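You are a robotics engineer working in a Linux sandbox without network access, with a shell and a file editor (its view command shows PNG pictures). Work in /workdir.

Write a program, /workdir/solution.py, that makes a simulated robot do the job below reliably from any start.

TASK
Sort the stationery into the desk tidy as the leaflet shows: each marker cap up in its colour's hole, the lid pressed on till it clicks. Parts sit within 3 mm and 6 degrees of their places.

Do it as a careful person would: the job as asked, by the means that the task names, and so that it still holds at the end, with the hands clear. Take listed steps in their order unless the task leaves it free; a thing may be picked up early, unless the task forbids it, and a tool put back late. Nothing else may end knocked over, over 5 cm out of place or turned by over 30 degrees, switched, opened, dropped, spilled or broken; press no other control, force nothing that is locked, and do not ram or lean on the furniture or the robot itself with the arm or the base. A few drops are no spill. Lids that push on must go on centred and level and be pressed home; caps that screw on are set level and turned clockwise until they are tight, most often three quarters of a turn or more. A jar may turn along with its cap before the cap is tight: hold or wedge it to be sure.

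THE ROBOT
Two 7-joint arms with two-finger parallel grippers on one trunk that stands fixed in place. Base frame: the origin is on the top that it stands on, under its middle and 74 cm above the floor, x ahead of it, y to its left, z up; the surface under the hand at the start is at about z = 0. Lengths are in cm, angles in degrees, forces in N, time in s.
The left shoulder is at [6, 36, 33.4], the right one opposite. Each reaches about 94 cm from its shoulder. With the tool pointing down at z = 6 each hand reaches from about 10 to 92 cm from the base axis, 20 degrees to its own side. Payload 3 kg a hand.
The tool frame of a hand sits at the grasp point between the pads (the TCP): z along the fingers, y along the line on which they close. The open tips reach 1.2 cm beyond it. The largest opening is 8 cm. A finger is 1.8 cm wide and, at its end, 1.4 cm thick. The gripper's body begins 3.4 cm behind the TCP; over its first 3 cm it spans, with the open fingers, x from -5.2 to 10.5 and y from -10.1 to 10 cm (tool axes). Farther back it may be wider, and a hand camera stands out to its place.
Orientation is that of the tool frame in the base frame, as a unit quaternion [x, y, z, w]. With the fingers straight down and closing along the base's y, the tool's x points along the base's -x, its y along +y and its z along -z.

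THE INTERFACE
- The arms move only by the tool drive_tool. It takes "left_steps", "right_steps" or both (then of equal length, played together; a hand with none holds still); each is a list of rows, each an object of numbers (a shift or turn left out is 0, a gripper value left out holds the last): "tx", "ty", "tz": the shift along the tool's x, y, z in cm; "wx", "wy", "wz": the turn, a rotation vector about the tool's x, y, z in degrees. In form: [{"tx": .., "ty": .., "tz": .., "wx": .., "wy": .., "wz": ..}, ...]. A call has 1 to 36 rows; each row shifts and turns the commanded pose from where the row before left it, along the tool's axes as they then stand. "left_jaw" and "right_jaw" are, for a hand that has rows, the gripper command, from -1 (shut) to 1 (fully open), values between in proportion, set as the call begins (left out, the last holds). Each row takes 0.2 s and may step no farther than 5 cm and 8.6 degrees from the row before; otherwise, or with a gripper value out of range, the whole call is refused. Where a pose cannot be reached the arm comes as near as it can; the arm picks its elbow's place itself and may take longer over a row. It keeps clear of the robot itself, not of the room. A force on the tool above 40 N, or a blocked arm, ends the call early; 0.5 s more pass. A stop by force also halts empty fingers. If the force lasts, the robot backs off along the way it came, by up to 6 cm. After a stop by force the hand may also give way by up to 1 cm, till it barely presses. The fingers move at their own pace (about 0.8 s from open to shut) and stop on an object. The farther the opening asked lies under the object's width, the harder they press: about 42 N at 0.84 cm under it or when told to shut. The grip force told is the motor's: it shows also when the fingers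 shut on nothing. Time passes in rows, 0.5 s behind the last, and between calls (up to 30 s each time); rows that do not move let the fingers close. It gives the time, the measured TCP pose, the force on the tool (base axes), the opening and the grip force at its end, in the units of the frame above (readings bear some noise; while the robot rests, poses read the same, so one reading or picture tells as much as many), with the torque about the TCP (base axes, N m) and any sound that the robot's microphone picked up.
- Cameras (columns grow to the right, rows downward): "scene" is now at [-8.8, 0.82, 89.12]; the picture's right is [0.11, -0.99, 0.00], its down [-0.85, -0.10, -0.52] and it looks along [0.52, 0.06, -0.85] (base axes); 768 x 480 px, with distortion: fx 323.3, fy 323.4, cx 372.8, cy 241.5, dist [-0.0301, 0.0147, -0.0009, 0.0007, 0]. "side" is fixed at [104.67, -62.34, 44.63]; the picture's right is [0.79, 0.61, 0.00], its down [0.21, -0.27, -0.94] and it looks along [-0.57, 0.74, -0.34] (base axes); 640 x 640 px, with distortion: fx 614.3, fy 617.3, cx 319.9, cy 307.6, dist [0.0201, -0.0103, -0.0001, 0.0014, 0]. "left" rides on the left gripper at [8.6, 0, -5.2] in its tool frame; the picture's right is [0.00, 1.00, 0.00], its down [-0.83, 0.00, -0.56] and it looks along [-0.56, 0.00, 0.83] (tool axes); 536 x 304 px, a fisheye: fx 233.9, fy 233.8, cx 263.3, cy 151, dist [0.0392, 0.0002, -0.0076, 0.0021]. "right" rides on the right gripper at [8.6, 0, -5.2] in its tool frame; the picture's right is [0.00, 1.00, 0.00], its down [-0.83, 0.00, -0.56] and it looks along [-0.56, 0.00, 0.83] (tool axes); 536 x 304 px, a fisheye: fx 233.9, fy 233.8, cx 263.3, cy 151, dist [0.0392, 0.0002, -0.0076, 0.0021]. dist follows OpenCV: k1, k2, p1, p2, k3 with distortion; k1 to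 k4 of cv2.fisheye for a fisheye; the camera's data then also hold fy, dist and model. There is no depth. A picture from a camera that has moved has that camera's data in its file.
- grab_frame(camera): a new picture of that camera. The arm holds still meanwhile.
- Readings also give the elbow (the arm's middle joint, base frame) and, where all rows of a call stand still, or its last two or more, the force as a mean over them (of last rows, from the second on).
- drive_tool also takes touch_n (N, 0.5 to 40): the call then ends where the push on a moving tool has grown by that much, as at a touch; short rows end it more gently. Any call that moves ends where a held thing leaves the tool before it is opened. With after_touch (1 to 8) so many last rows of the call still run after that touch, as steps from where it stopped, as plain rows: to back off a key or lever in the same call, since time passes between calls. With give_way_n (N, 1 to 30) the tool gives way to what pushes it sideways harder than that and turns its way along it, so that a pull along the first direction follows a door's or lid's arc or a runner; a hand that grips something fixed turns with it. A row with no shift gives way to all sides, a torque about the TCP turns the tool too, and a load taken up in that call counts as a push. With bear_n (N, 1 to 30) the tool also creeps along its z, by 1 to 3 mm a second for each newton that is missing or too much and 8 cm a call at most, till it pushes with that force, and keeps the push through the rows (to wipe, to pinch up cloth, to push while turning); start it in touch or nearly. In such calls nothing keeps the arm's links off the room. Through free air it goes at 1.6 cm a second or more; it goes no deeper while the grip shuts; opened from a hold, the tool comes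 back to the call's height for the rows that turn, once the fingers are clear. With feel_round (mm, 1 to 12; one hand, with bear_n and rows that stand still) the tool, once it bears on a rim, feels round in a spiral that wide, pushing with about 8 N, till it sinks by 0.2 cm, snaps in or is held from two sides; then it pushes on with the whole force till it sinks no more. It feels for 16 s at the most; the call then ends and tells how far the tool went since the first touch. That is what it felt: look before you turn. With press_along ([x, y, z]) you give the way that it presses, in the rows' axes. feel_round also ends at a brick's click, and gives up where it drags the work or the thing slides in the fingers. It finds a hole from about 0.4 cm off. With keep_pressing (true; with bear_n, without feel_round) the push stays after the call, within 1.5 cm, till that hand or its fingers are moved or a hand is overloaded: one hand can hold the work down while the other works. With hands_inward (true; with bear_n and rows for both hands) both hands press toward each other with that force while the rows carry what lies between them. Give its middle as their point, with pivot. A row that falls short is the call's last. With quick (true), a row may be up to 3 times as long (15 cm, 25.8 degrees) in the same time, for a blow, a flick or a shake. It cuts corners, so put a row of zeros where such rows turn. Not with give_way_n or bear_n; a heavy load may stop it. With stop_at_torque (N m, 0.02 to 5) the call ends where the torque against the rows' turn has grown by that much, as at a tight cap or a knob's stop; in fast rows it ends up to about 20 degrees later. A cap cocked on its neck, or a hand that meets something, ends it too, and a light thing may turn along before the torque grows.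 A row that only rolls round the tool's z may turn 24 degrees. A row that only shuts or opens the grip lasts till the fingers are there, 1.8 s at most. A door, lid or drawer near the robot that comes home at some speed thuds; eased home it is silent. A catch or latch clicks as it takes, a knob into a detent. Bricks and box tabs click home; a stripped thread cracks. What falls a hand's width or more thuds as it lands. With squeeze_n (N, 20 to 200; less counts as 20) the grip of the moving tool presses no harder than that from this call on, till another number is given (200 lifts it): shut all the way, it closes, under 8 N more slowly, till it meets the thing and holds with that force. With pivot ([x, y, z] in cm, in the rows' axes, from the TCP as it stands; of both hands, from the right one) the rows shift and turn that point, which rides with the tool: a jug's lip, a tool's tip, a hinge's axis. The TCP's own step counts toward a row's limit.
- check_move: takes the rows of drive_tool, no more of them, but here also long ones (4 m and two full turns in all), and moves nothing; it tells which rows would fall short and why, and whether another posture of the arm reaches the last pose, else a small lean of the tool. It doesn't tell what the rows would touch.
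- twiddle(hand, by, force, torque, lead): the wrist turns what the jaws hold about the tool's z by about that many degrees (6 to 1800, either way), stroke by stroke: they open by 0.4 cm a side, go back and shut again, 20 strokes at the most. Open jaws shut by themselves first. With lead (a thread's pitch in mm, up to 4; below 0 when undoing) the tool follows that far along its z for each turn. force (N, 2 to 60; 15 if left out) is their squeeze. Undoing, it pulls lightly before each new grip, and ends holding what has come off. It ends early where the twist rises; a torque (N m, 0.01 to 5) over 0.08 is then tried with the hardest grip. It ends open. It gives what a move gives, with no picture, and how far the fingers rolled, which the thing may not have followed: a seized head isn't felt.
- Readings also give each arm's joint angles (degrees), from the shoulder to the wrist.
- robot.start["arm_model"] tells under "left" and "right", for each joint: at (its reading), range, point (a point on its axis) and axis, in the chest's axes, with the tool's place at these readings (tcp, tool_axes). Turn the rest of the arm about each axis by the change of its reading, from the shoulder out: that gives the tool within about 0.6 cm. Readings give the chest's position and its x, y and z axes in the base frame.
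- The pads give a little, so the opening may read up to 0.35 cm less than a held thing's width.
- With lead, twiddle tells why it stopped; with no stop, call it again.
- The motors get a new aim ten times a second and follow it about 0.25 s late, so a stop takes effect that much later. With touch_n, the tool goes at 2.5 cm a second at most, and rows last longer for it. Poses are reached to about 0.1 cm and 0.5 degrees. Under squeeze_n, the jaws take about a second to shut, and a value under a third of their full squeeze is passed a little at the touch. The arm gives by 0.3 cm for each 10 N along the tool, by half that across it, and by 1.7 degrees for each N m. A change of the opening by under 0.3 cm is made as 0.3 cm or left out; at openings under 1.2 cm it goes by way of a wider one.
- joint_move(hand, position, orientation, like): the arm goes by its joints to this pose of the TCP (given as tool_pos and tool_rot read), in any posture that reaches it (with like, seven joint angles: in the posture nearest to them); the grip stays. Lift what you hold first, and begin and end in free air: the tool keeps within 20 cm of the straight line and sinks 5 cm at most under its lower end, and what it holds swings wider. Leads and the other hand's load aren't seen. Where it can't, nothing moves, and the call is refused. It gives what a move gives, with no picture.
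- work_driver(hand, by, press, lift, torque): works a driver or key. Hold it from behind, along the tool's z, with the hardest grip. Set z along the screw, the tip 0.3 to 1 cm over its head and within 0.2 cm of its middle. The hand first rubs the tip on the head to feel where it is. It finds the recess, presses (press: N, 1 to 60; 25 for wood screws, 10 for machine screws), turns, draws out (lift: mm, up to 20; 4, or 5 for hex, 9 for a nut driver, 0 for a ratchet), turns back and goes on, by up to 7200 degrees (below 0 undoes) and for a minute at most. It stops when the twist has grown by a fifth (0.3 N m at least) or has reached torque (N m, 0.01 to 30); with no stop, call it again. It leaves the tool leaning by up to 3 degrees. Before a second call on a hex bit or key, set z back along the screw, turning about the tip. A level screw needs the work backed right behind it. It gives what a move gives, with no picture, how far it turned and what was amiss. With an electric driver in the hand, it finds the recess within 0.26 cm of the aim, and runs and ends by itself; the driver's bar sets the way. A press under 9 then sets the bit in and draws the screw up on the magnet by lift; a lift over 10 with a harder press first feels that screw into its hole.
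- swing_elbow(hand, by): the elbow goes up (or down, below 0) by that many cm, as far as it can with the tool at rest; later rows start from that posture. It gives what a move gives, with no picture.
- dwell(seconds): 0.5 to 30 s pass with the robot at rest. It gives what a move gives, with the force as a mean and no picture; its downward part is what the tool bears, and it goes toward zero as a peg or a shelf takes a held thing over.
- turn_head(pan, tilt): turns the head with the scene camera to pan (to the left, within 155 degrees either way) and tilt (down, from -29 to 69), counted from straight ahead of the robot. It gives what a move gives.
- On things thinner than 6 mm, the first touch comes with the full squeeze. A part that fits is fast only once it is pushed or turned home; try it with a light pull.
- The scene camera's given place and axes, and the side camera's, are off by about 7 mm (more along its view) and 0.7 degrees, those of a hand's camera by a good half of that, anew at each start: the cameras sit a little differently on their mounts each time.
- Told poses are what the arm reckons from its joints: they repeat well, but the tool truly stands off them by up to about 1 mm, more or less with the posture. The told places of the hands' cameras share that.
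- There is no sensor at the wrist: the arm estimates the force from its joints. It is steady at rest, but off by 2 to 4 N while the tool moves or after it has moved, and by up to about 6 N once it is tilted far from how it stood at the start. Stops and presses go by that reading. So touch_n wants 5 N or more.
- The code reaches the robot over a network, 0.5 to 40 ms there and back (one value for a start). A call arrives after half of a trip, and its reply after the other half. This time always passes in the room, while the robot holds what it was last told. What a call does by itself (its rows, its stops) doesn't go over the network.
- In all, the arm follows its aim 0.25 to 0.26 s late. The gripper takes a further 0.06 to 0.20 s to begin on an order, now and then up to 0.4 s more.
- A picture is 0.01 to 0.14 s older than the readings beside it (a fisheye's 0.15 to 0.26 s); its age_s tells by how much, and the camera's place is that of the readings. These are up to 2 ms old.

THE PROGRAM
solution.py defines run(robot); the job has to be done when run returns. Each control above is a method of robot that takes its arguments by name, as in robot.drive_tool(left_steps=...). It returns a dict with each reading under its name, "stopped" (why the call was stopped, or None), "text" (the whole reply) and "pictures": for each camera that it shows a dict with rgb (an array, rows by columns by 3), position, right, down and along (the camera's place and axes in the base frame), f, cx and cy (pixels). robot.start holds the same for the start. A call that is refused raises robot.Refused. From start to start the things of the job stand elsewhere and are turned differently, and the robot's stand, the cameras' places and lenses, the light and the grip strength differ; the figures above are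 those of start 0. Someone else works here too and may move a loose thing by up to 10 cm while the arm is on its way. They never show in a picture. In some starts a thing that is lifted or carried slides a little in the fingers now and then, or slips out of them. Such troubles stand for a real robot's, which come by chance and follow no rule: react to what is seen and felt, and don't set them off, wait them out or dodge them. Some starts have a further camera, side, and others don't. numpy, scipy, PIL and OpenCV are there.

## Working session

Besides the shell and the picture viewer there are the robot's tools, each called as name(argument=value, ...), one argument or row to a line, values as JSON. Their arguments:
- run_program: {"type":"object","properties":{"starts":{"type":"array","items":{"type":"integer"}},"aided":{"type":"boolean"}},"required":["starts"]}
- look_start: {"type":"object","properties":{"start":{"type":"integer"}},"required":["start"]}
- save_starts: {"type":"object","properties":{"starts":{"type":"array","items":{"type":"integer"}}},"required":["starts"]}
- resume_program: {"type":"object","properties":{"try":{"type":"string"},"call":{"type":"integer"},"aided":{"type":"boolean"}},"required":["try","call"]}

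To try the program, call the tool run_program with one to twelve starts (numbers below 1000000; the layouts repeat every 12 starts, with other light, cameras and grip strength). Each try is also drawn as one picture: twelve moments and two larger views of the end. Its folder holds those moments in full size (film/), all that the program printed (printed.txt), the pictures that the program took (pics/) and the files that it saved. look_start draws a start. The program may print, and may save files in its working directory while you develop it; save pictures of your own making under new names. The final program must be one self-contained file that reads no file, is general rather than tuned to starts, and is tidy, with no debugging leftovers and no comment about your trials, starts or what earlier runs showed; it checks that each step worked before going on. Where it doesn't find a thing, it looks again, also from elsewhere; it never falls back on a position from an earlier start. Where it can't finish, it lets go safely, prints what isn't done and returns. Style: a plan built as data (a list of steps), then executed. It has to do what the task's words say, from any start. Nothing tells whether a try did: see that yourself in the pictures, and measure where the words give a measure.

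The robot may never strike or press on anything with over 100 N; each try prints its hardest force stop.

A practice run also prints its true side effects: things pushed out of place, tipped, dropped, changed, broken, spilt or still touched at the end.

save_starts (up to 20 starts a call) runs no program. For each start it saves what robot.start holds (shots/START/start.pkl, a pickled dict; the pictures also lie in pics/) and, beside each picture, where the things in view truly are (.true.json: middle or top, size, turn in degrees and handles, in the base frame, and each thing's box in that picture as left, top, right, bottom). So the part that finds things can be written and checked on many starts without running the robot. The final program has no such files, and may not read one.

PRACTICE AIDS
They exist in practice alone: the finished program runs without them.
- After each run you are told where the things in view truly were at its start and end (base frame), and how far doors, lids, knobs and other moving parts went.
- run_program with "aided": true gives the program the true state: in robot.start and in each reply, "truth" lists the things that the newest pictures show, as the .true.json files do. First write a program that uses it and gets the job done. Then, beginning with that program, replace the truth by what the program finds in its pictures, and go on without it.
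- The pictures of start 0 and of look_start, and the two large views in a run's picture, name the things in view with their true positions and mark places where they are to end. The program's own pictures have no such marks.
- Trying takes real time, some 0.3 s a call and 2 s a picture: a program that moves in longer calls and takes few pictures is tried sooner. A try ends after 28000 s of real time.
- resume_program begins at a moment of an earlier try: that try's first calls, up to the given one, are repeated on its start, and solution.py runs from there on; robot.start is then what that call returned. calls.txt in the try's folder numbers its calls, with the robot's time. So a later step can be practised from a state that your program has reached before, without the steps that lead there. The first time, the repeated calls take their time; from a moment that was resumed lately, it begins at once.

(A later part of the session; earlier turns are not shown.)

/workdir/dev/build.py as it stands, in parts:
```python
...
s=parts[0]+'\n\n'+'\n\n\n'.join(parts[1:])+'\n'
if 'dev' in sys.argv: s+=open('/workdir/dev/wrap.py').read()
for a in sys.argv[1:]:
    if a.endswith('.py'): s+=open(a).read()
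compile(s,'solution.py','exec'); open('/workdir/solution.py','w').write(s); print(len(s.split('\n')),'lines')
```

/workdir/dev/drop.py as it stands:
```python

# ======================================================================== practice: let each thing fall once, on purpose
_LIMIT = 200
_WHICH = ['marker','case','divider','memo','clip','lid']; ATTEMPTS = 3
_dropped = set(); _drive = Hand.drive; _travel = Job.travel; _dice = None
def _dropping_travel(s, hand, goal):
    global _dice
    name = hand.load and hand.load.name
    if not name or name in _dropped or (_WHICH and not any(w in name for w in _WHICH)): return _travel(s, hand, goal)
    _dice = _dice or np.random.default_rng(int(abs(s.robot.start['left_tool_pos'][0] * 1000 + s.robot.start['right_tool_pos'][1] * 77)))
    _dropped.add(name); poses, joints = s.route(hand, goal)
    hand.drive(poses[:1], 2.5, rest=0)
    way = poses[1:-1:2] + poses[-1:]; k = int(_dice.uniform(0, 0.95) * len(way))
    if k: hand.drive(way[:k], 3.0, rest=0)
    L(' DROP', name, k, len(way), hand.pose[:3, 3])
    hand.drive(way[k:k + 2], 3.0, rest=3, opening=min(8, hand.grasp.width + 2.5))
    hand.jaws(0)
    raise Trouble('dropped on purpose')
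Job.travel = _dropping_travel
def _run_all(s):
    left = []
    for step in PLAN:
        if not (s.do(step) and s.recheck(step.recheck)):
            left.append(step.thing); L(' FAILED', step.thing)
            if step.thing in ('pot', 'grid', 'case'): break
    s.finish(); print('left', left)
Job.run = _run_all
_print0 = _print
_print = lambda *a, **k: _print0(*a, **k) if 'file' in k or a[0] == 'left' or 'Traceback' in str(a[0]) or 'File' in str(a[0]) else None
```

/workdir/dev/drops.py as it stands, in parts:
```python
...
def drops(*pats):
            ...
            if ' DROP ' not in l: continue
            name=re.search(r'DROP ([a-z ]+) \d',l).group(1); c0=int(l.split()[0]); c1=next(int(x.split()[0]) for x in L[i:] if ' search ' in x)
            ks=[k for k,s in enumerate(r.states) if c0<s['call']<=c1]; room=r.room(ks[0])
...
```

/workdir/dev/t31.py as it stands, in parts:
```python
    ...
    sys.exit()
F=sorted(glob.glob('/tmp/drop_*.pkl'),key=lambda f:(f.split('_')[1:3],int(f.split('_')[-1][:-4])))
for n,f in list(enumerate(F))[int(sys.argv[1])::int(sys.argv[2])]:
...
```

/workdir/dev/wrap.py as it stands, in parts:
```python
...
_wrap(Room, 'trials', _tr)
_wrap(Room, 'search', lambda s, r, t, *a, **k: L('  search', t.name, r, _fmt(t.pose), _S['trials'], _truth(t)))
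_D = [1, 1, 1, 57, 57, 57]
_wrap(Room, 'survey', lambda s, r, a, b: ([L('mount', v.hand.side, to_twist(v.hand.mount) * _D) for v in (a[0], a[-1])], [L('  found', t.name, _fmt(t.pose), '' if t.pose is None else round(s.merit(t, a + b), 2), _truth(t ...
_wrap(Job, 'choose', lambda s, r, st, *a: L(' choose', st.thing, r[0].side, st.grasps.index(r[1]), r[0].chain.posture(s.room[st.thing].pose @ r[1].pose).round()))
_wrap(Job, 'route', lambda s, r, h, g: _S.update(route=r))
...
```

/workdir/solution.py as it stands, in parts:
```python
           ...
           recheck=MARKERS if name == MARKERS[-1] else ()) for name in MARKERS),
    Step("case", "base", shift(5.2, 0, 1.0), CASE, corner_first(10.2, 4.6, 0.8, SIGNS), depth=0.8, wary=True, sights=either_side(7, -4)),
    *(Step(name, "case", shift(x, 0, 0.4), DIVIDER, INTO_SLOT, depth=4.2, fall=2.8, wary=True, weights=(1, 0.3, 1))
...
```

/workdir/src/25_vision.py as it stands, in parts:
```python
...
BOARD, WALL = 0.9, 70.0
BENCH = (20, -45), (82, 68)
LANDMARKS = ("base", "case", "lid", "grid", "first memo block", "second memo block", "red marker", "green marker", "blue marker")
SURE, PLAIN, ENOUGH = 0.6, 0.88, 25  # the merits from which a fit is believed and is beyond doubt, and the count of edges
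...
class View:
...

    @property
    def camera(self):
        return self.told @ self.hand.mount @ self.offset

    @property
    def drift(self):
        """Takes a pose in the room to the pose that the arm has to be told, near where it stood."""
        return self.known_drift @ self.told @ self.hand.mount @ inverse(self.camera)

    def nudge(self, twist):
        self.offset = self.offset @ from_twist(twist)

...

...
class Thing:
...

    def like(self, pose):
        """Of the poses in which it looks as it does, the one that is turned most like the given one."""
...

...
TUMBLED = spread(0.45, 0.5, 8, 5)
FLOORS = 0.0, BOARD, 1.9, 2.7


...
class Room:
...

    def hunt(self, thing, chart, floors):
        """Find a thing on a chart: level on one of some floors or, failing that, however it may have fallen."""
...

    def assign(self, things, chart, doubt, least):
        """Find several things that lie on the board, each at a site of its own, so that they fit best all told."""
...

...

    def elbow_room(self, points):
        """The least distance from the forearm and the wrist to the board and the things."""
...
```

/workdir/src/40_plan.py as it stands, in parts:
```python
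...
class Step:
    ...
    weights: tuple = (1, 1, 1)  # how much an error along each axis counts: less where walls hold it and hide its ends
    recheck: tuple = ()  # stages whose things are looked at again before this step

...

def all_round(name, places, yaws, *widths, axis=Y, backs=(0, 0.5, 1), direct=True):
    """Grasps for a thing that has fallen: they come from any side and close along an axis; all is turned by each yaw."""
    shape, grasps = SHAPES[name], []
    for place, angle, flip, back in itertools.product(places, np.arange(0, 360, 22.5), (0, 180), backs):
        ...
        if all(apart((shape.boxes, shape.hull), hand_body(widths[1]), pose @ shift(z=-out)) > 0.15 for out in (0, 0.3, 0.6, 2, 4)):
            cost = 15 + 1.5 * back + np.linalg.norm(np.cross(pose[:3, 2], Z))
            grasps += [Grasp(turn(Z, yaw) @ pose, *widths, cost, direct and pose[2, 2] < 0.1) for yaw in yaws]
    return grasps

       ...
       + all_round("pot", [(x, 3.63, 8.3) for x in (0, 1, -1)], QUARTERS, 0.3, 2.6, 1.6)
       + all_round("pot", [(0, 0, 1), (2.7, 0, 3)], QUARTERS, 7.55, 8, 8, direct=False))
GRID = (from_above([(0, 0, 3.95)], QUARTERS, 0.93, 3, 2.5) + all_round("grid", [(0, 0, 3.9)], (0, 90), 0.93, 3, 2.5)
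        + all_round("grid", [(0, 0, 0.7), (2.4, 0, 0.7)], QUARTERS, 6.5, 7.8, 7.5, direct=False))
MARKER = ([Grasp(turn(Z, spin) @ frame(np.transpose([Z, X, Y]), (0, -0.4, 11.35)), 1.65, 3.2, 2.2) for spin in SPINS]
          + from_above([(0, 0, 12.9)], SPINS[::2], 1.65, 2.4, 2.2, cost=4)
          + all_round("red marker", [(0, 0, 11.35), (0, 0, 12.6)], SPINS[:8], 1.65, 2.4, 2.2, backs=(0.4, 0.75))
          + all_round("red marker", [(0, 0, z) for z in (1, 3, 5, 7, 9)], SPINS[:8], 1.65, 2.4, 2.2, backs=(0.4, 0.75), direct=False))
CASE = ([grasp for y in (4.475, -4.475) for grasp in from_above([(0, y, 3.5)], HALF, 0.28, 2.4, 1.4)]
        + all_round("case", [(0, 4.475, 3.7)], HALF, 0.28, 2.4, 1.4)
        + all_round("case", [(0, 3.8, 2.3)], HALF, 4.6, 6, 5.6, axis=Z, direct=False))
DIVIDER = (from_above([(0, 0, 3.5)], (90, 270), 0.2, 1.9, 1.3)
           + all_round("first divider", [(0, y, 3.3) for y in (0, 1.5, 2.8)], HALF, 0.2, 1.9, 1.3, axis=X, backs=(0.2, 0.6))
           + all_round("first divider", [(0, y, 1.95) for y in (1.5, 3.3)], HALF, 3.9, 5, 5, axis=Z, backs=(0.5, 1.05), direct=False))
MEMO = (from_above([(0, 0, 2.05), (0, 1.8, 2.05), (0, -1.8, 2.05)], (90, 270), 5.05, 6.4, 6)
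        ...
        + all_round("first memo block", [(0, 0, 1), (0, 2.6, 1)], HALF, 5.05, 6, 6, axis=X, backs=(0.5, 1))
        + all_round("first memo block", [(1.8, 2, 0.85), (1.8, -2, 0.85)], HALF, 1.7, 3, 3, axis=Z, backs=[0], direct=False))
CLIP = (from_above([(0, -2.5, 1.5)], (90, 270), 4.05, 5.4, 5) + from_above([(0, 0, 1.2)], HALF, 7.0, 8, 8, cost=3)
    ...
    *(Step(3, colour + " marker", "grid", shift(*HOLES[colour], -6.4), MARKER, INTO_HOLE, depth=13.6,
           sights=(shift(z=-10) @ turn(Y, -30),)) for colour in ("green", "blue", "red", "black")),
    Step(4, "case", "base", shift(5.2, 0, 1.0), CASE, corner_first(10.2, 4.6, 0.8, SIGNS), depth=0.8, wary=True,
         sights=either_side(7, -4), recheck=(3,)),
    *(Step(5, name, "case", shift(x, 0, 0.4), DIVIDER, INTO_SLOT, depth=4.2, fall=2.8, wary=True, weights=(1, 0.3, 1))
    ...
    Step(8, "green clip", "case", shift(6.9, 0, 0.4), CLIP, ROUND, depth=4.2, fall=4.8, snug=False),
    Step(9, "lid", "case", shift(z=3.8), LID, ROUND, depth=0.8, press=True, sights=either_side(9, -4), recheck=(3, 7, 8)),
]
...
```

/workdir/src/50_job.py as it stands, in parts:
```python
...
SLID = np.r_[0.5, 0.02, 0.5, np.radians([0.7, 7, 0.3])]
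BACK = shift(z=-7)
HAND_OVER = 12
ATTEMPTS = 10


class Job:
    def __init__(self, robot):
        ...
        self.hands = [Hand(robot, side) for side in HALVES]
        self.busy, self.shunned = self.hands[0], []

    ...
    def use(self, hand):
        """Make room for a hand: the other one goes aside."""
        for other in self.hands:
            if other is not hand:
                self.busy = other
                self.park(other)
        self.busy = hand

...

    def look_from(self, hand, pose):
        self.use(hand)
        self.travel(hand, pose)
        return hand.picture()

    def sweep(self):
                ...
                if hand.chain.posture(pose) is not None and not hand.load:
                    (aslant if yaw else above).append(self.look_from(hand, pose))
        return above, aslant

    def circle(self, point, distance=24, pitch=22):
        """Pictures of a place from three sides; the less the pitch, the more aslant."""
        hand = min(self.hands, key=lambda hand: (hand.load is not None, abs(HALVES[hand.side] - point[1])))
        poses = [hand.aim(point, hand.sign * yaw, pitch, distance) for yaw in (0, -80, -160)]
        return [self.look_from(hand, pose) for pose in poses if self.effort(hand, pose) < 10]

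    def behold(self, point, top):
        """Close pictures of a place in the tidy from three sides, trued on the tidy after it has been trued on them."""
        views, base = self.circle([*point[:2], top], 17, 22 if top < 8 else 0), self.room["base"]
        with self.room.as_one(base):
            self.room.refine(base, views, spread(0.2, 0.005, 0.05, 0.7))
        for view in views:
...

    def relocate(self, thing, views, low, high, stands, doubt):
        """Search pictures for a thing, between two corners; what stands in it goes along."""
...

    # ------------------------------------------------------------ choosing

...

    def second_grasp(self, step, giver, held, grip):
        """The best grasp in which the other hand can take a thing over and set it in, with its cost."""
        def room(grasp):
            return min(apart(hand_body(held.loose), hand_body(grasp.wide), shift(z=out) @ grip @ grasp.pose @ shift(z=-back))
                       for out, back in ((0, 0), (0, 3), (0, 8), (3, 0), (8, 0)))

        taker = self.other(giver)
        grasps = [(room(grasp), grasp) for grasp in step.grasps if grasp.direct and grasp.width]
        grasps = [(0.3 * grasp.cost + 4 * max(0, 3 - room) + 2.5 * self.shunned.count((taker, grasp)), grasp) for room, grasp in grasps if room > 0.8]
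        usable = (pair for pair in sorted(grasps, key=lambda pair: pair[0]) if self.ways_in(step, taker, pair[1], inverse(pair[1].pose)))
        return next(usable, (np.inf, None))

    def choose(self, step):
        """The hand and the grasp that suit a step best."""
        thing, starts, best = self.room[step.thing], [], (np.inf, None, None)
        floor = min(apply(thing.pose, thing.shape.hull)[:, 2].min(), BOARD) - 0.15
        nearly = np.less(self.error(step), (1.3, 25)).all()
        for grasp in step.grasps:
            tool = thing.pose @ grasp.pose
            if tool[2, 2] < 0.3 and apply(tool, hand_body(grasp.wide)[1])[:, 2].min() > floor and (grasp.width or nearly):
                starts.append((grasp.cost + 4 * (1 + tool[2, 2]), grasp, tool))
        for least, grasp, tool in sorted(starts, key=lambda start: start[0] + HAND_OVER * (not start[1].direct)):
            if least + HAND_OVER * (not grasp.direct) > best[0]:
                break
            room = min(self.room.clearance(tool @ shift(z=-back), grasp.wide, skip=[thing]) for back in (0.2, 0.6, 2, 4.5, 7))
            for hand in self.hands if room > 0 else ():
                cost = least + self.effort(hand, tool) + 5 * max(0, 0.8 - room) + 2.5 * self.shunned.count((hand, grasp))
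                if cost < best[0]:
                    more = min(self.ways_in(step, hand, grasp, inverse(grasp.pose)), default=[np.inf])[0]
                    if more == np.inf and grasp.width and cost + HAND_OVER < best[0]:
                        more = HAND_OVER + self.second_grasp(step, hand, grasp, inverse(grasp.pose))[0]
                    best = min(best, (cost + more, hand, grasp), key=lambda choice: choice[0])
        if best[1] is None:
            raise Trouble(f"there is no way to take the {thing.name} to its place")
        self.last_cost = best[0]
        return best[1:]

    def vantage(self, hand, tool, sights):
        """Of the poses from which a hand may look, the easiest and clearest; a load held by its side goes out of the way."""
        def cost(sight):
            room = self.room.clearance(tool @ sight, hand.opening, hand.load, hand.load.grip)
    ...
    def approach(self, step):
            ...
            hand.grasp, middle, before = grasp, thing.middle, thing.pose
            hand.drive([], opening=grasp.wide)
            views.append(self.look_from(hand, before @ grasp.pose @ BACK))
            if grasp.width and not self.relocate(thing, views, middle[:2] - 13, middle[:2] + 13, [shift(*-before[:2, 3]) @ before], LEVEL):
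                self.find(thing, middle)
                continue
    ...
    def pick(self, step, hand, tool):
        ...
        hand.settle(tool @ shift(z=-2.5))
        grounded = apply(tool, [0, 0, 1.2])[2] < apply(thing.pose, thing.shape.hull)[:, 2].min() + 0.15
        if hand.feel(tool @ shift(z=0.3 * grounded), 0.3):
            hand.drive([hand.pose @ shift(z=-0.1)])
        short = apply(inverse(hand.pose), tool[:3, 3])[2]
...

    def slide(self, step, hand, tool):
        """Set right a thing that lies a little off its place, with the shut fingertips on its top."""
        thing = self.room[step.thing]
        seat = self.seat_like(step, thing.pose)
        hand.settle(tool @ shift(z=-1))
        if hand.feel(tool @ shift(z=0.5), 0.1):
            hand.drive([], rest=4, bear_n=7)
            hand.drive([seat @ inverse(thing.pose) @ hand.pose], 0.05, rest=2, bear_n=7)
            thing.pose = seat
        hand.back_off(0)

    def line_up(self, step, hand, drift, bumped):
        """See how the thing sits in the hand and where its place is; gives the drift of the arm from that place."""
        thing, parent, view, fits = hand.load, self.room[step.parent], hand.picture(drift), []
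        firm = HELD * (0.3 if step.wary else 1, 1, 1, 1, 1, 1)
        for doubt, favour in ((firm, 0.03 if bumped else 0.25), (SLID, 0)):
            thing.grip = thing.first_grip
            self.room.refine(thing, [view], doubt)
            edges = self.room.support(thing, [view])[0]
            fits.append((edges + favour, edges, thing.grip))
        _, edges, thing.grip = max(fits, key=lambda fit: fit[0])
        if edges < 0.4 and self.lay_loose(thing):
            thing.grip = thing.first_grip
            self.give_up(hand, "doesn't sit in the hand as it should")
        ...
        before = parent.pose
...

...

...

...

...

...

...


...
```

```bash
cd /workdir && cat > /tmp/e.py <<'E'
exec(open('dev/sub.py').read())
# ---- vision
between('src/25_vision.py','    def hunt(','    def assign(','''    def hunt(self, thing, chart):
        """Find a thing on a chart: standing as it stood or as it may rest or, failing that, however it may have fallen."""
        usual, fallen, trials = SHAPES[thing.name], FALLEN[thing.name], []
        for thing.shape, rests, floors, doubt in ((usual, usual.rests, FLOORS, FREE), (fallen, fallen.rests, FLOORS, FREE),
                                                  (fallen, fallen.attitudes(), (BOARD, 2.3), TUMBLED)):
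            if max((trial[1] for trial in trials), default=0) < PLAIN:
                stands = [shift(z=z) @ rest for rest in rests for z in floors] + ([] if thing.pose is None else [thing.stand])
                trials += [(rank - 0.08 * (doubt is TUMBLED), merit, pose, thing.shape)
                           for rank, merit, pose in self.trials(thing, chart, stands, doubt)]
        self.last_trials = trials
        _, merit, pose, thing.shape = max(trials, key=lambda trial: trial[0], default=(0, 0, None, usual))
        thing.pose = pose if merit > SURE else None
        return merit > SURE

''')
sub('src/25_vision.py',
'FLOORS = 0.0, BOARD, 1.9, 2.7\n','',
'BENCH = (20, -45), (82, 68)\n','FLOORS = 0.0, BOARD, 1.9, 2.6  # the bench, the board, and the floors and tops of the low things on it\nBENCH, BEYOND = ((20, -45), (82, 68)), ((3, -60), (85, 68))\n',
'''    def like(self, pose):''','''    @property
    def foot(self):
        return apply(self.pose, self.shape.hull)[:, 2].min()

    @property
    def stand(self):
        """Its pose without its place on the bench."""
        return shift(*-self.pose[:2, 3]) @ self.pose

    def like(self, pose):''')
between('src/25_vision.py','    def elbow_room(','','''    def distances(self, points, skip=None):
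        """How far each point is from the nearest thing."""
        things = [thing for thing in self.known() if not thing.hand and thing is not skip]
        return np.min([WALL - points[:, 1], *(box_distance(apply(inverse(thing.pose), points), thing.shape.boxes) for thing in things)], 0)

    def elbow_room(self, points):
        """The least distance from the forearm and the wrist to the board and the things."""
        return min(self.distances(points).min(), points[:, 2].min() - BOARD) - 6.5

    def way_out(self, thing):
        """The short shift that takes a thing farthest from what lies round it."""
        def freedom(way):
            distances = self.distances(apply(way @ thing.pose, thing.shape.hull), thing)
            return np.minimum(distances, 4).mean() + min(distances.min(), 0)

        return max((shift(*apply(turn(Z, yaw), 2.5 * X)) for yaw in range(0, 360, 30)), key=freedom)
''')
# ---- plan
sub('src/40_plan.py',
'recheck: tuple = ()  # stages whose things are looked at again before this step','recheck: int = 0     # a stage whose things are looked at again after this one',
'sights=(shift(z=-10) @ turn(Y, -30),)) for','sights=(shift(z=-10) @ turn(Y, -30),), recheck=3) for',
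'sights=either_side(7, -4), recheck=(3,)),','sights=either_side(7, -4)),',
'recheck=(3, 7, 8))','recheck=3)',
'''          + from_above([(0, 0, 12.9)], SPINS[::2], 1.65, 2.4, 2.2, cost=4)
''','''          + from_above([(0, 0, 12.9)], SPINS[::2], 1.65, 2.4, 2.2, cost=4) + on_face(2.05, 6.75, SPINS)
''',
'''DIVIDER = (from_above([(0, 0, 3.5)], (90, 270), 0.2, 1.9, 1.3)
''','''DIVIDER = (from_above([(0, 0, 3.5)], (90, 270), 0.2, 1.9, 1.3) + on_face(1.3, 1.95, HALF)
''',
'''def all_round(''','''def on_face(out, z, yaws):
    """The shut fingertips on the side of a thing that lies flat, to drag it."""
    return [Grasp(turn(Z, yaw) @ shift(out, 0, z) @ turn(Y, -90) @ turn(Z, roll), direct=False) for yaw in yaws for roll in QUARTERS]


def all_round(''')
# ---- job
between('src/50_job.py','    def circle(','    def behold(','''    def circle(self, point, distance=24, pitch=22):
        """Pictures of a place from three sides; the less the pitch, the more aslant."""
        hand, views = min(self.hands, key=lambda hand: (hand.load is not None, abs(HALVES[hand.side] - point[1]))), []
        for yaw in (0, -80, -160):
            poses = (hand.aim(point, hand.sign * yaw, pitch, distance + more) for more in range(0, 13, 2))
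            pose = next((pose for pose in poses if self.room.clearance(pose, 8) > 1 and self.effort(hand, pose) < 10), None)
            if pose is not None:
                views.append(self.look_from(hand, pose, 8))
        return views

''')
sub('src/50_job.py','''    def look_from(self, hand, pose):
        self.use(hand)
        self.travel(hand, pose)
''','''    def look_from(self, hand, pose, opening):
        self.use(hand)
        self.travel(hand, pose)
        if abs(hand.opening - opening) > 0.3:
            hand.jaws(opening)
''','self.look_from(hand, pose))\n        return above','self.look_from(hand, pose, 8))\n        return above',
'''        for other in self.hands:
            if other is not hand:
                self.busy = other
                self.park(other)
''','''        self.busy = self.other(hand)
        self.park(self.busy)
''')
between('src/50_job.py','    def relocate(','    # ------------------------------------------------------------ choosing','''    def relocate(self, thing, views, near=None):
        """Search pictures for a thing, round a place or everywhere; what stands in the base goes along with it."""
        if not views:
            return False
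        chart = Chart(views, *(BEYOND if near is None else (near[:2] - 18, near[:2] + 18)))
        if thing.name == "base":
            with self.room.as_one(thing):
                return self.room.search(thing, chart, [shift(z=BOARD)], LEVEL)
        return self.room.hunt(thing, chart)

    def confirm(self, thing):
        """Look at a thing that seems found from close by; True if it is there."""
        views = self.circle(thing.middle, 20)
        self.room.refine(thing, views, FREE)
        height = thing.middle[2] - apply(thing.shape.rests[0], thing.shape.middle)[2]
        if self.room.rest(thing, views, shift(z=min(FLOORS, key=lambda z: abs(z - height)))) < SURE:
            thing.pose = None
        return thing.pose is not None

    def find(self, thing, near=None, views=None):
        """Look for a thing: round a place if there is one, else or then all over the bench."""
        if near is not None and self.relocate(thing, views or self.circle([*near[:2], 2]), near) and self.confirm(thing):
            return
        if not (self.relocate(thing, sum(self.sweep(), [])) and self.confirm(thing)):
            raise Trouble(f"the {thing.name} isn't to be seen")

    def review(self, point, views):
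        """Find anew the tidy and the loose things round a place, where pictures no longer show them as they were."""
        for thing in self.room.known():
            if not thing.hand and not thing.parent and thing.name not in ("holder", "leaflet"):
                before = thing.pose, thing.shape
                with self.room.as_one(thing):
                    edges, _, count = self.room.support(thing, views)
                if np.linalg.norm(thing.middle[:2] - point[:2]) < 20 and count > 30 and edges < SURE:
                    if not self.relocate(thing, views, thing.middle):
                        thing.pose, thing.shape = before

''')
between('src/50_job.py','    def second_grasp(','    def vantage(','''    def second_grasp(self, step, giver, held, grip):
        """The best grasp in which the other hand can take a thing over and set it in, if there is one."""
        taker, costs = self.other(giver), {}
        for grasp in step.grasps:
            if grasp.direct and grasp.width:
                poses = (shift(z=out) @ grip @ grasp.pose @ shift(z=-back) for out, back in ((0, 0), (0, 3), (0, 8), (3, 0), (8, 0)))
                room = min(apart(hand_body(held.loose), hand_body(grasp.wide), pose) for pose in poses)
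                if room > 0.8:
                    costs[grasp] = grasp.cost + 3 * max(0, 3 - room) + 2.5 * self.shunned.count((taker, grasp))
        return next((grasp for grasp in sorted(costs, key=costs.get) if self.way_cost(step, taker, grasp) < 18), None)

    def way_cost(self, step, hand, grasp):
        return min(self.ways_in(step, hand, grasp, inverse(grasp.pose)), default=[np.inf])[0]

    def nearly(self, step):
        return np.less(self.error(step), (1.3, 25)).all()

    def choose(self, step):
        """The hand and the grasp that suit a step best."""
        thing, starts, best = self.room[step.thing], [], (np.inf, None, None)
        floor, drag = min(thing.foot, BOARD) - 0.15, 0 if self.nearly(step) else DRAG
        for grasp in step.grasps:
            tool = thing.pose @ grasp.pose
            if tool[2, 2] < (0.3 if grasp.width else -0.9) and apply(tool, hand_body(grasp.wide)[1])[:, 2].min() > floor:
                further = HAND_OVER * (not grasp.direct) if grasp.width else drag
                starts.append((grasp.cost + 4 * (1 + tool[2, 2]) + further, grasp, tool))
        for least, grasp, tool in sorted(starts, key=lambda start: start[0]):
            if least > best[0]:
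                break
            room = min(self.room.clearance(tool @ shift(z=-back), grasp.wide, skip=[thing]) for back in (0.2, 0.6, 2, 4.5, 7))
            for hand in self.hands if room > 0 else ():
                cost = least + self.effort(hand, tool) + 5 * max(0, 0.8 - room) + 2.5 * self.shunned.count((hand, grasp))
                if grasp.width and cost < best[0]:
                    way, handed = self.way_cost(step, hand, grasp), cost + HAND_OVER * grasp.direct
                    movable = way == np.inf and handed < best[0] and self.second_grasp(step, hand, grasp, inverse(grasp.pose))
                    cost = handed if movable else cost + way
                best = min(best, (cost, hand, grasp), key=lambda choice: choice[0])
        if best[1] is None:
            raise Trouble(f"there is no way to take the {thing.name} to its place")
        self.last_cost = best[0]
        return best[1:]

    def meeting(self, tools):
        """The pose in front of the robot in which both hands reach a thing best; each tool is given in the thing's frame."""
        across = turning(sum(hand.sign * apply(tool, -20 * Z) for hand, tool in tools.items()), Y)
        middle = np.mean([tool[:3, 3] for tool in tools.values()], 0)
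        poses = [shift(*MEETING) @ turn(Y, angle) @ across @ shift(*-middle) for angle in range(0, 360, 20)]
        return min(poses, key=lambda pose: sum(self.effort(hand, pose @ tool @ back) for hand, tool in tools.items() for back in (shift(), AWAY)))

''')
sub('src/50_job.py','''BACK = shift(z=-7)
HAND_OVER = 12
ATTEMPTS = 10
''','''BACK, AWAY = shift(z=-7), shift(z=-14)
MEETING = 56, 0, 34
HAND_OVER, DRAG = 16, 50  # what it costs to pass a thing to the other hand, and to drag it into the open first
ROUNDS, ATTEMPTS = 3, 4
''','self.busy, self.shunned = self.hands[0], []','self.busy, self.shunned, self.done = self.hands[0], [], set()',
'''            views.append(self.look_from(hand, before @ grasp.pose @ BACK))
            if grasp.width and not self.relocate(thing, views, middle[:2] - 13, middle[:2] + 13, [shift(*-before[:2, 3]) @ before], LEVEL):
''','''            views.append(self.look_from(hand, before @ grasp.pose @ BACK, grasp.wide))
            if grasp.width and not self.room.search(thing, Chart(views, middle[:2] - 13, middle[:2] + 13), [thing.stand], LEVEL):
''','''            hand.drive([], opening=grasp.wide)
''','',
'''< apply(thing.pose, thing.shape.hull)[:, 2].min() + 0.15
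        if hand.feel(tool @ shift(z=0.3 * grounded), 0.3):
''','''< thing.foot + 0.15
        if hand.feel(tool @ shift(z=0.3 * grounded), 0.3) and thing.middle[2] > thing.foot + 0.3:
''')
between('src/50_job.py','    def slide(','    def line_up(','''    def slide(self, step, hand, tool):
        """With the shut fingertips on its top, set right a thing that lies a little off its place, or drag it into the open."""
        thing = self.room[step.thing]
        goal = self.seat_like(step, thing.pose) if self.nearly(step) else self.room.way_out(thing) @ thing.pose
        hand.settle(tool @ shift(z=-1))
        if hand.feel(tool @ shift(z=0.5), 0.1):
            hand.drive([], rest=4, bear_n=7)
            hand.drive([goal @ inverse(thing.pose) @ hand.pose], max(0.05, gap(goal, thing.pose)[0] / 25), rest=2, bear_n=7)
            thing.pose = goal
        hand.back_off(0)
        if not self.nearly(step):
            self.find(thing, thing.middle)

    def hand_over(self, step):
        """Pass a thing to the other hand, which takes it so that it can set it in."""
        thing = self.room[step.thing]
        giver, taker = thing.hand, self.other(thing.hand)
        taker.grasp = self.second_grasp(step, giver, giver.grasp, thing.grip)
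        if taker.grasp is None:
            self.give_up(giver, "can't be set in as it was held")
        tools = {taker: taker.grasp.pose, giver: inverse(thing.grip)}
        meeting = self.meeting(tools)
        self.use(giver)
        for hand in (giver, taker):
            self.travel(hand, meeting @ tools[hand] @ AWAY)
        giver.drive([meeting @ tools[giver]], 2.0, rest=3)
        tool = giver.pose @ thing.grip @ taker.grasp.pose
        try:
            taker.drive([tool @ shift(z=-3)], 1.5, opening=taker.grasp.wide)
            taker.settle(tool @ shift(z=-3))
            taker.feel(tool, 0.3)
            taker.jaws(0)
            if not taker.holds():
                raise Trouble(f"the other hand didn't get hold of the {thing.name}")
            thing.grip = thing.first_grip = inverse(taker.pose) @ tool @ inverse(taker.grasp.pose)
            thing.hand, taker.load, giver.load, self.busy = taker, thing, None, taker
        finally:
            empty = self.other(thing.hand)
            empty.back_off(empty.grasp.loose)
            empty.drive([empty.pose @ BACK], 2.0)
        upright = DOWN @ thing.grip
        thing.origin = shift(*apply(thing.origin, thing.shape.middle)[:2], BOARD - apply(upright, thing.shape.hull)[:, 2].min()) @ upright

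''')
sub('src/50_job.py','''        hand, hover = thing.hand, shift(z=max(step.depth, step.fall) + 1)
        ways = self.ways_in(step, hand, hand.grasp, thing.grip)
''','''        if not self.ways_in(step, thing.hand, thing.hand.grasp, thing.grip):
            self.hand_over(step)
        hand, hover, thing.shape = thing.hand, shift(z=max(step.depth, step.fall) + 1), SHAPES[thing.name]
        ways = self.ways_in(step, hand, hand.grasp, thing.grip)
''','''        thing.parent = None
        self.room.refine(thing, views, spread(0.2''','''        thing.parent, thing.shape = None, SHAPES[thing.name]
        self.room.refine(thing, views, spread(0.2''')
between('src/50_job.py','    def recover(','    def do(','''    def recover(self, step):
        """After a trouble: get the hand clear and look round the place anew."""
        hand, thing = self.busy, self.room[step.thing]
        hand.drive([], rest=3)
        lost = hand.load and not hand.holds()
        if lost:
            hand.drop()
            hand.jaws(hand.grasp.loose)
        near = self.room["base"] if thing.hand or thing.pose is None else thing
        if near.pose is not None:
            near, thing.pose = near.middle, None if lost else thing.pose
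            hand.drive([shift(z=5) @ hand.pose], 1.5)
            views = self.circle([*near[:2], 2])
            if lost:
                self.relocate(thing, views, near)
            self.review(near, views)
            if lost:
                self.find(thing, near, views)

''')
between('src/50_job.py','    def recheck(','    def finish(','''    def complete(self, stage):
        """Carry out the steps of a stage; one that fails is tried again after the others."""
        steps = [step for step in PLAN if step.stage == stage]
        for step in ROUNDS * steps:
            if step not in self.done and self.do(step):
                self.done.add(step)
        return self.done.issuperset(steps)

    def recheck(self, stage):
        """Look again at the things of a stage, and do over what has been upset."""
        steps, views = [step for step in PLAN if step.stage == stage], []
        with contextlib.suppress(Trouble):
            views = self.behold(self.room[steps[0].parent].middle, 14)
        for step in steps:
            before = self.room[step.thing].pose
            if not self.seated(step, views):
                self.room[step.thing].pose = before
                self.done.remove(step)
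        return self.complete(stage)

''')
between('src/50_job.py','    def run(self):','def run(robot)','''    def run(self):
        try:
            for stage, earlier in {step.stage: step.recheck for step in PLAN}.items():
                if not self.complete(stage) or earlier and not self.recheck(earlier):
                    break
        finally:
            self.finish()
            left = [step.thing for step in PLAN if step not in self.done]
            print("Not done: " + ", ".join(left) if left else "Everything is in its place.")


''')
E
python3 /tmp/e.py; sed -i 's/c,g2=j.second_grasp(st,h,g,inverse(g.pose)); o+=.*/g2=g.width and j.second_grasp(st,h,g,inverse(g.pose)); o+=" DRAG %s"%j.room.way_out(t)[:3,3] if not g2 else " OVER %s %s"%(g2.pose[:3,3],g2.pose[:3,2])+meet(j,h,g,g2)/' dev/t31.py
python3 - <<'E'
s=open('/workdir/dev/t31.py').read()
s=s.replace("F=sorted","""def meet(j,h,g,g2):
    tools={j.other(h):g2.pose,h:g.pose}; m=j.meeting(tools)
    return ' gap %.1f'%apart(hand_body(g.loose),hand_body(g2.wide),inverse(g.pose)@g2.pose)+''.join(' %s e%.1f z%s'%(k.side,j.effort(k,m@t),(m@t)[:3,2].round(1)) for k,t in tools.items())
F=sorted""")
open('/workdir/dev/t31.py','w').write(s)
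E
export OMP_NUM_THREADS=1 OPENBLAS_NUM_THREADS=1; (timeout 500 python3 dev/t31.py 0 2 > /tmp/o1 2>&1 &) ; timeout 500 python3 dev/t31.py 1 2 > /tmp/o2 2>&1; while pgrep -f t31.py >/dev/null; do sleep 2; done; sort -n /tmp/o1 /tmp/o2 | grep -v "cost [0-9]\.[0-9] " | cut -c1-250
```

```text
load 4.6
load 4.7
1 019_start157 80 pot [46.7 12.2  5.6] l89 left cost 23.9 g[-3.63  1.35  8.65] w0.3 tilt 44 8s
3 019_start160 160 grid [ 57.2 -10.6   2.9] l152 right cost 33.2 g[ 0.19 -0.    0.24] w6.5 tilt 5 OVER [0.   0.   3.95] [ 0.  0. -1.] gap 3.1 left e4.3 z[-0.1 -1.  -0.1] right e4.2 z[-0.1  1.  -0.2] 10s
4 019_start161 80 pot [46.3  8.3  6.2] l97 left cost 24.5 g[-3.63  1.35  8.65] w0.3 tilt 52 6s
9 020_start154 750 first divider [ 49.3 -26.8   2.7] l92 right cost 38.8 g[-1.05 -3.3   1.95] w3.9 tilt 2 OVER [-0.    3.35  3.53] [ 0.   -0.92 -0.38] gap 2.9 left e2.0 z[-0.2 -0.8 -0.6] right e1.4 z[-0.2  0.6 -0.8] 11s
10 020_start154 848 second divider [ 49.6 -17.4   1.1] l86 right cost 38.5 g[-1.05 -3.3   1.95] w3.9 tilt 4 OVER [-0.    3.35  3.53] [ 0.   -0.92 -0.38] gap 2.9 left e2.8 z[-0.2 -0.8 -0.6] right e1.4 z[-0.2  0.6 -0.8] 15s
13 020_start154 1161 pink clip [ 62.1 -12.4   1.7] l3 left cost 14.3 g[0.  0.  1.2] w7.0 tilt 3 2s
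16 020_start157 167 green marker [58.3  4.5  2.7] l82 left cost 33.8 g[-0.  -0.4  3. ] w1.6 tilt 8 OVER [ 0.15  0.37 11.35] [-0.38 -0.92  0.  ] gap 3.4 right e4.6 z[-0.1  1.  -0.3] left e4.5 z[-0.3 -1.   0.1] 24s
18 020_start157 505 black marker [ 35.2 -17.6   1.8] l91 right cost 36.1 g[-0.  -0.4  3. ] w1.6 tilt 1 OVER [ 0.15  0.37 11.35] [-0.38 -0.92  0.  ] gap 3.4 left e4.9 z[-0.3 -1.   0.1] right e4.4 z[-0.1  1.  -0.3] 24s
20 020_start157 677 first divider [33.7 10.8  7. ] l47 left cost 20.5 g[-0.   -2.88  3.48] w0.2 tilt 35 14s
21 020_start157 861 second divider [ 51.3 -10.9   1.2] l93 right cost 36.4 g[-1.05 -3.3   1.95] w3.9 tilt 3 OVER [-0.    3.03  3.85] [ 0.   -0.38 -0.92] gap 1.5 left e1.8 z[-0.3 -0.7 -0.6] right e1.7 z[-0.2  0.6 -0.7] 7s
22 020_start157 951 first memo block [47.5 17.3  5. ] l35 left cost 13.5 g[0.   1.8  2.05] w5.0 tilt 35 4s
24 020_start157 1221 pink clip [ 64.5 -15.3   1.8] l2 left cost 14.6 g[0.  0.  1.2] w7.0 tilt 2 2s
27 020_start160 175 green marker [58.1  6.1  2.7] l82 left cost 33.8 g[-0.  -0.4  7. ] w1.6 tilt 8 OVER [ 0.    0.4  11.35] [-0. -1.  0.] gap 2.4 right e5.5 z[-0.   1.  -0.1] left e6.2 z[ 0.  -1.   0.1] 22s
28 020_start160 261 red marker [60.4 -6.2  1.7] l90 right cost 33.8 g[-0.  -0.4  1. ] w1.6 tilt 1 OVER [ 0.37  0.15 11.35] [-0.92 -0.38  0.  ] gap 3.9 left e2.3 z[-0.5 -0.8 -0.4] right e3.2 z[-0.   0.8 -0.6] 25s
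29 020_start160 323 black marker [60.9 -3.7  1.7] l89 left cost 37.1 g[-0.   -0.69  8.71] w1.6 tilt 23 OVER [ 0.   0.  12.9] [-0. -0. -1.] gap 1.7 right e2.6 z[-0.2  0.9 -0.5] left e3.0 z[-0.2 -0.8 -0.6] 13s
31 020_start160 499 first divider [55.9 -0.9  1.1] l95 left cost 55.2 g[-1.3   0.    1.95] w0.0 tilt 5 DRAG [-0.  -2.5  0. ] 0s
32 020_start160 596 second divider [ 48.  -24.5   2.6] l91 right cost 38.1 g[-1.05  3.3   1.95] w3.9 tilt 1 OVER [-0.   -3.03  3.85] [-0.    0.38 -0.92] gap 1.5 left e2.3 z[-0.2 -0.7 -0.6] right e2.6 z[-0.5  0.6 -0.6] 15s
35 020_start160 891 pink clip [ 64.3 -12.    1.6] l3 left cost 14.3 g[0.  0.  1.2] w7.0 tilt 3 1s
36 020_start160 982 green clip [57.6 24.8  1.7] l0 left cost 29.9 g[-0.   -2.16  1.63] w4.0 tilt 23 1s
38 020_start161 175 green marker [58.3  1.8  2.8] l82 left cost 33.8 g[-0.  -0.4  1. ] w1.6 tilt 8 OVER [ 0.37  0.15 11.35] [-0.92 -0.38  0.  ] gap 3.9 right e2.7 z[-0.1  0.8 -0.6] left e2.5 z[-0.5 -0.8 -0.3] 13s
39 020_start161 243 blue marker [45.2 12.3  3.3] l87 left cost 34.6 g[-0.   -0.75  1.  ] w1.6 tilt 3 OVER [ 0.37  0.15 11.35] [-0.92 -0.38  0.  ] gap 3.9 right e2.7 z[-0.2  0.8 -0.6] left e2.5 z[-0.5 -0.8 -0.3] 28s
41 020_start161 386 black marker [ 49.8 -20.3   1.9] l90 right cost 33.3 g[-0.   -0.37  0.85] w1.6 tilt 22 OVER [ 0.37  0.15 11.35] [-0.92 -0.38  0.  ] gap 4.4 left e1.8 z[-0.4 -0.7 -0.5] right e2.9 z[ 0.   0.8 -0.5] 29s
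```

```bash
cd /workdir && cat > /tmp/e.py <<'E'
exec(open('dev/sub.py').read())
sub('src/40_plan.py',
'''backs=(0, 0.5, 1), direct=True):
    """Grasps for a thing that has fallen: they come from any side and close along an axis; all is turned by each yaw."""
''','''backs=(0, 0.5, 1), tilt=50):
    """Grasps for a fallen thing, from any side and closing along an axis; those up to a tilt from its top can set it in."""
''',
'''            cost = 15 + 1.5 * back + np.linalg.norm(np.cross(pose[:3, 2], Z))
            grasps += [Grasp(turn(Z, yaw) @ pose, *widths, cost, direct and pose[2, 2] < 0.1) for yaw in yaws]
''','''            cost = 15 + 1.5 * back + 0.2 * np.linalg.norm(place - shape.middle) + abs(np.sin(np.radians(2 * angle)))
            grasps += [Grasp(turn(Z, yaw) @ pose, *widths, cost, lean(pose @ DOWN) < tilt) for yaw in yaws]
''',
'7.55, 8, 8, direct=False','7.55, 8, 8, tilt=0','7.8, 7.5, direct=False','7.8, 7.5, tilt=0',
'(0, 0, 12.6)], SPINS[:8], 1.65, 2.4, 2.2, backs=(0.4, 0.75))','(0, 0, 12.6)], SPINS[:8], 1.65, 2.4, 2.2, backs=(0.4, 0.75), tilt=95)',
'(0.4, 0.75), direct=False','(0.4, 0.75), tilt=0','axis=Z, direct=False','axis=Z, tilt=0',
'[(0, y, 1.95) for y in (1.5, 3.3)], HALF, 3.9, 5, 5, axis=Z, backs=(0.5, 1.05), direct=False','[(0, 3.3, 1.95)], HALF, 3.9, 5, 5, axis=Z, backs=(0.5, 1.05), tilt=0',
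'backs=[0], direct=False','backs=[0], tilt=0')
sub('dev/wrap.py',
'''_wrap(Room, 'search', lambda s, r, t, *a, **k: L('  search', t.name, r, _fmt(t.pose), _S['trials'], _truth(t)))''',
'''_wrap(Room, 'search', lambda s, r, t, *a, **k: L('  search', t.name, r, _fmt(t.pose), _S['trials'][:6], _truth(t)))
_wrap(Room, 'hunt', lambda s, r, t, *a, **k: L('  hunt', t.name, r, _fmt(t.pose), sorted(_S['trials'])[::-1][:4], _truth(t)))
_wrap(Job, 'confirm', lambda s, r, t: (L('  confirm', t.name, r, _fmt(t.pose), _truth(t)), _overlay(s.room, _S['view'], 'confirm' + t.name)))
_wrap(Job, 'hand_over', lambda s, r, st: L(' handed over', s.busy.side, s.busy.grasp.pose[:3, 3], s.busy.grasp.pose[:3, 2], s.busy.pose[:3, 3]), lambda s, st: L(' hand over'))
_wrap(Job, 'slide', lambda s, r, st, h, t: L(' slid', _fmt(s.room[st.thing].pose)))''',
'''st.grasps.index(r[1]), r[0].chain''','''st.grasps.index(r[1]), r[1].pose[:3, 3], r[1].width, 'tilt %.0f' % (180 - lean(s.room[st.thing].pose @ r[1].pose)), r[0].chain''')
sub('src/50_job.py','        self.last_cost = best[0]\n','')
sub('src/25_vision.py','        self.last_trials = trials\n','')
open('dev/drop.py','w').write('''

# ======================================================================== practice: let each thing fall once, on purpose
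_LIMIT = 200
_WHICH = None; _STAGES = None; ROUNDS = 2; ATTEMPTS = 3
#SETTINGS
_dropped = set(); _drive = Hand.drive; _travel = Job.travel; _dice = None
def _dropping_travel(s, hand, goal):
    global _dice
    name = hand.load and hand.load.name
    if not name or name in _dropped or (_WHICH and not any(w in name for w in _WHICH)): return _travel(s, hand, goal)
    _dice = _dice or np.random.default_rng(int(abs(s.robot.start['left_tool_pos'][0] * 1000 + s.robot.start['right_tool_pos'][1] * 77 + s.robot.start['pictures']['left']['rgb'].sum())))
    _dropped.add(name); poses, joints = s.route(hand, goal)
    way, at = [], hand.pose
    for p in poses:
        n = max(1, int(np.ceil(gap(at, p)[0] / 2.5))); way += [blend(at, p, (k + 1) / n) for k in range(n)]; at = p
    length = np.cumsum([gap(a, b)[0] for a, b in zip([hand.pose] + way, way)])
    k = min(int(np.searchsorted(length, _dice.uniform(0, 24))), len(way) - 1)
    if k: hand.drive(way[:k], 3.0, rest=0)
    L(' DROP', name, k, len(way), hand.pose[:3, 3])
    hand.drive(way[k:k + 2], 3.0, rest=3, opening=min(8, hand.grasp.width + 2.5))
    hand.jaws(0)
    raise Trouble('dropped on purpose')
Job.travel = _dropping_travel
def _run_all(s):
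    for stage in _STAGES or range(1, 10):
        if not s.complete(stage):
            L(' FAILED', [st.thing for st in PLAN if st.stage == stage and st not in s.done])
            if stage in (1, 2, 4): break
    s.finish(); print('left', [st.thing for st in PLAN if st not in s.done and st.stage in (_STAGES or range(10))])
Job.run = _run_all
_print0 = _print
_print = lambda *a, **k: _print0(*a, **k) if 'file' in k or a[0] == 'left' or 'Traceback' in str(a[0]) or 'File' in str(a[0]) else None
''')
sub('dev/build.py',"compile(s,","for a in sys.argv[1:]:\n    if '=' in a: s=s.replace('#SETTINGS',a)\ncompile(s,")
E
python3 /tmp/e.py; sed -i "s/if ' search ' in x)/if ' search ' in x or ' hunt ' in x)/" dev/drops.py; python3 dev/build.py dev dev/drop.py "_WHICH=['divider']; _STAGES=(4,5)"; cat dev/dr.py; cat dev/lg.sh
```

```text
1890 lines
import sys,re,glob
for pat in sys.argv[1:]:
  for f in sorted(glob.glob('/workdir/runs/%s*/log.txt'%pat)):
    out=[]
    for l in open(f):
        w=l.split()
        if len(w)<3: continue
        if w[2]=='=====': out.append('\n  '+''.join(x[:3] for x in w[3:5])+'@'+w[0])
        elif w[2]=='DROP': out.append('DROP z%s;'%re.findall(r'(-?[\d.]+)\s*\]',l)[-1])
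        elif w[2]=='lower': out.append('ok' if w[3]=='True' else 'X')
        elif w[2]=='seated' and 'False' in l: m=re.search(r'False (\d) \[\s*([\d.]+)',l); out.append('S:%s'%m.group(2))
        elif w[2]=='PRINT' and not any(x in l for x in ('not in its','Everything','purpose','left [')): out.append('!%s(%s)'%(w[0],l.split(': ',1)[-1][:28].strip()))
        elif w[2]=='search' and 'DROP' in ' '.join(out[[i for i,o in enumerate(out) if o[0]=='\n'][-1]:]):
            if 'False' in l: out.append('lost')
            else:
                m=re.search(r'TRUE d\[([^\]]*)\].*tilt(\d+)',l)
                out.append('f%s'%(('%.1f/%s'%(sum(float(x)**2 for x in m.group(1).split())**.5,m.group(2))) if m else '?'))
        elif w[2]=='FAILED': out.append('FAILED')
        elif 'Traceback' in l: out.append('CRASH')
    print(f.split('/')[-2],re.sub(r'\n  \S+ ok (?=\n)','',' '.join(out)))
# usage: lg.sh run from-pattern count [extra grep -v]
sed -n "/$2/,\$p" /workdir/runs/$1/log.txt | grep -v -E "${4:-travel}" | head -$3 | sed 's/  */ /g; s/\[ /[/g; s/ \]/]/g; s/-0\. /0 /g; s/0\. /0 /g' | cut -c1-${5:-250}
```

run_program(
  starts=[162,163],
  aided=true,
)

```text
start 162: the program ran to its end; ended at 924 s after 512 calls; force stops 0; side effects: none; picture: runs/021_start162/film.png
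truly, at the start (base frame, cm): bamboo base middle [46.5, 11.8, 1.8], turned 90.0 degrees; mesh pot middle [42.5, -13.2, 5.4], turned 98.0 degrees; marker grid middle [54.5, -13.7, 3.1], turned 170.0 degrees; red flipchart marker middle [62.8, -6.9, 1.7], turned 96.0 degrees; black flipchart marker middle [62.7, -0.6, 1.7], turned -94.0 degrees; green flipchart marker middle [62.6, 5.1, 1.7], turned 83.0 degrees; blue flipchart marker middle [62.6, 10.9, 1.7], turned 94.0 degrees; frosted case middle [46.0, 36.8, 3.2], turned -178.0 degrees; divider middle [48.0, -26.7, 3.4], turned 90.0 degrees; memo block middle [65.7, 20.4, 1.8], turned 87.0 degrees; divider middle [48.0, -22.7, 3.4], turned 90.0 degrees; memo block middle [64.5, 28.3, 1.8], turned 104.0 degrees; big pink clip middle [65.0, -16.2, 1.4], turned 160.0 degrees; big green clip middle [64.5, 39.9, 1.4], turned 25.0 degrees; frosted lid middle [46.0, 50.0, 2.3], turned -180.0 degrees; slotted block middle [48.0, -24.7, 1.7], turned 90.0 degrees
truly, at the end (base frame, cm): bamboo base middle [46.6, 11.8, 1.8], turned 90.0 degrees; mesh pot middle [42.5, -13.2, 5.4], turned 98.0 degrees; marker grid middle [54.5, -13.7, 3.1], turned 170.0 degrees; red flipchart marker middle [62.8, -6.9, 1.7], turned 96.0 degrees; black flipchart marker middle [62.7, -0.6, 1.7], turned -94.0 degrees; green flipchart marker middle [62.6, 5.1, 1.7], turned 83.0 degrees; blue flipchart marker middle [62.6, 10.9, 1.7], turned 94.0 degrees; frosted case middle [46.7, 17.0, 4.2], turned 90.0 degrees; divider middle [47.9, -18.8, 1.0], turned 47.0 degrees; memo block middle [65.7, 20.4, 1.8], turned 87.0 degrees; divider middle [54.8, -19.9, 1.9], turned -105.0 degrees; memo block middle [64.5, 28.3, 1.8], turned 104.0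 degrees; big pink clip middle [65.0, -16.2, 1.4], turned 160.0 degrees; big green clip middle [64.5, 39.9, 1.4], turned 25.0 degrees; frosted lid middle [46.0, 50.0, 2.3], turned -180.0 degrees; slotted block middle [48.0, -24.6, 1.7], turned 90.0 degrees
left ['first divider', 'second divider']

start 163: the program ran to its end; ended at 1032 s after 542 calls; force stops 0; side effects: none; picture: runs/021_start163/film.png
truly, at the start (base frame, cm): bamboo base middle [45.0, 15.3, 1.8], turned -103.0 degrees; mesh pot middle [42.5, -8.2, 5.4], turned 98.0 degrees; marker grid middle [54.5, -8.7, 3.1], turned 170.0 degrees; red flipchart marker middle [62.8, -1.9, 1.7], turned 96.0 degrees; black flipchart marker middle [62.7, 4.3, 1.7], turned -94.0 degrees; green flipchart marker middle [62.6, 10.1, 1.7], turned 83.0 degrees; blue flipchart marker middle [62.6, 15.8, 1.7], turned 94.0 degrees; frosted case middle [46.0, 41.8, 3.2], turned -178.0 degrees; divider middle [48.0, -21.7, 3.4], turned 90.0 degrees; memo block middle [67.7, 23.6, 1.8], turned -3.0 degrees; divider middle [48.0, -17.7, 3.4], turned 90.0 degrees; memo block middle [69.2, 34.1, 1.8], turned -172.0 degrees; big pink clip middle [65.0, -11.2, 1.4], turned 160.0 degrees; big green clip middle [64.5, 44.8, 1.4], turned 25.0 degrees; frosted lid middle [46.0, 55.0, 2.3], turned 180.0 degrees; slotted block middle [48.0, -19.7, 1.7], turned 90.0 degrees
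truly, at the end (base frame, cm): bamboo base middle [45.0, 15.3, 1.8], turned -102.0 degrees; mesh pot middle [42.5, -8.2, 5.4], turned 98.0 degrees; marker grid middle [54.5, -8.7, 3.1], turned 170.0 degrees; red flipchart marker middle [62.8, -2.0, 1.7], turned 97.0 degrees; black flipchart marker middle [62.7, 4.3, 1.8], turned -94.0 degrees; green flipchart marker middle [62.6, 10.1, 1.8], turned 83.0 degrees; blue flipchart marker middle [62.6, 15.8, 1.8], turned 94.0 degrees; frosted case middle [43.9, 10.2, 4.2], turned 78.0 degrees; divider middle [43.0, 6.5, 4.3], turned 78.0 degrees; memo block middle [67.7, 23.6, 1.8], turned -3.0 degrees; divider middle [56.7, -0.3, 1.8], turned 105.0 degrees; memo block middle [69.2, 34.1, 1.8], turned -172.0 degrees; big pink clip middle [65.0, -11.2, 1.4], turned 160.0 degrees; big green clip middle [64.5, 44.8, 1.4], turned 25.0 degrees; frosted lid middle [46.0, 55.0, 2.3], turned 180.0 degrees; slotted block middle [48.0, -19.7, 1.7], turned 90.0 degrees
left ['first divider']
```

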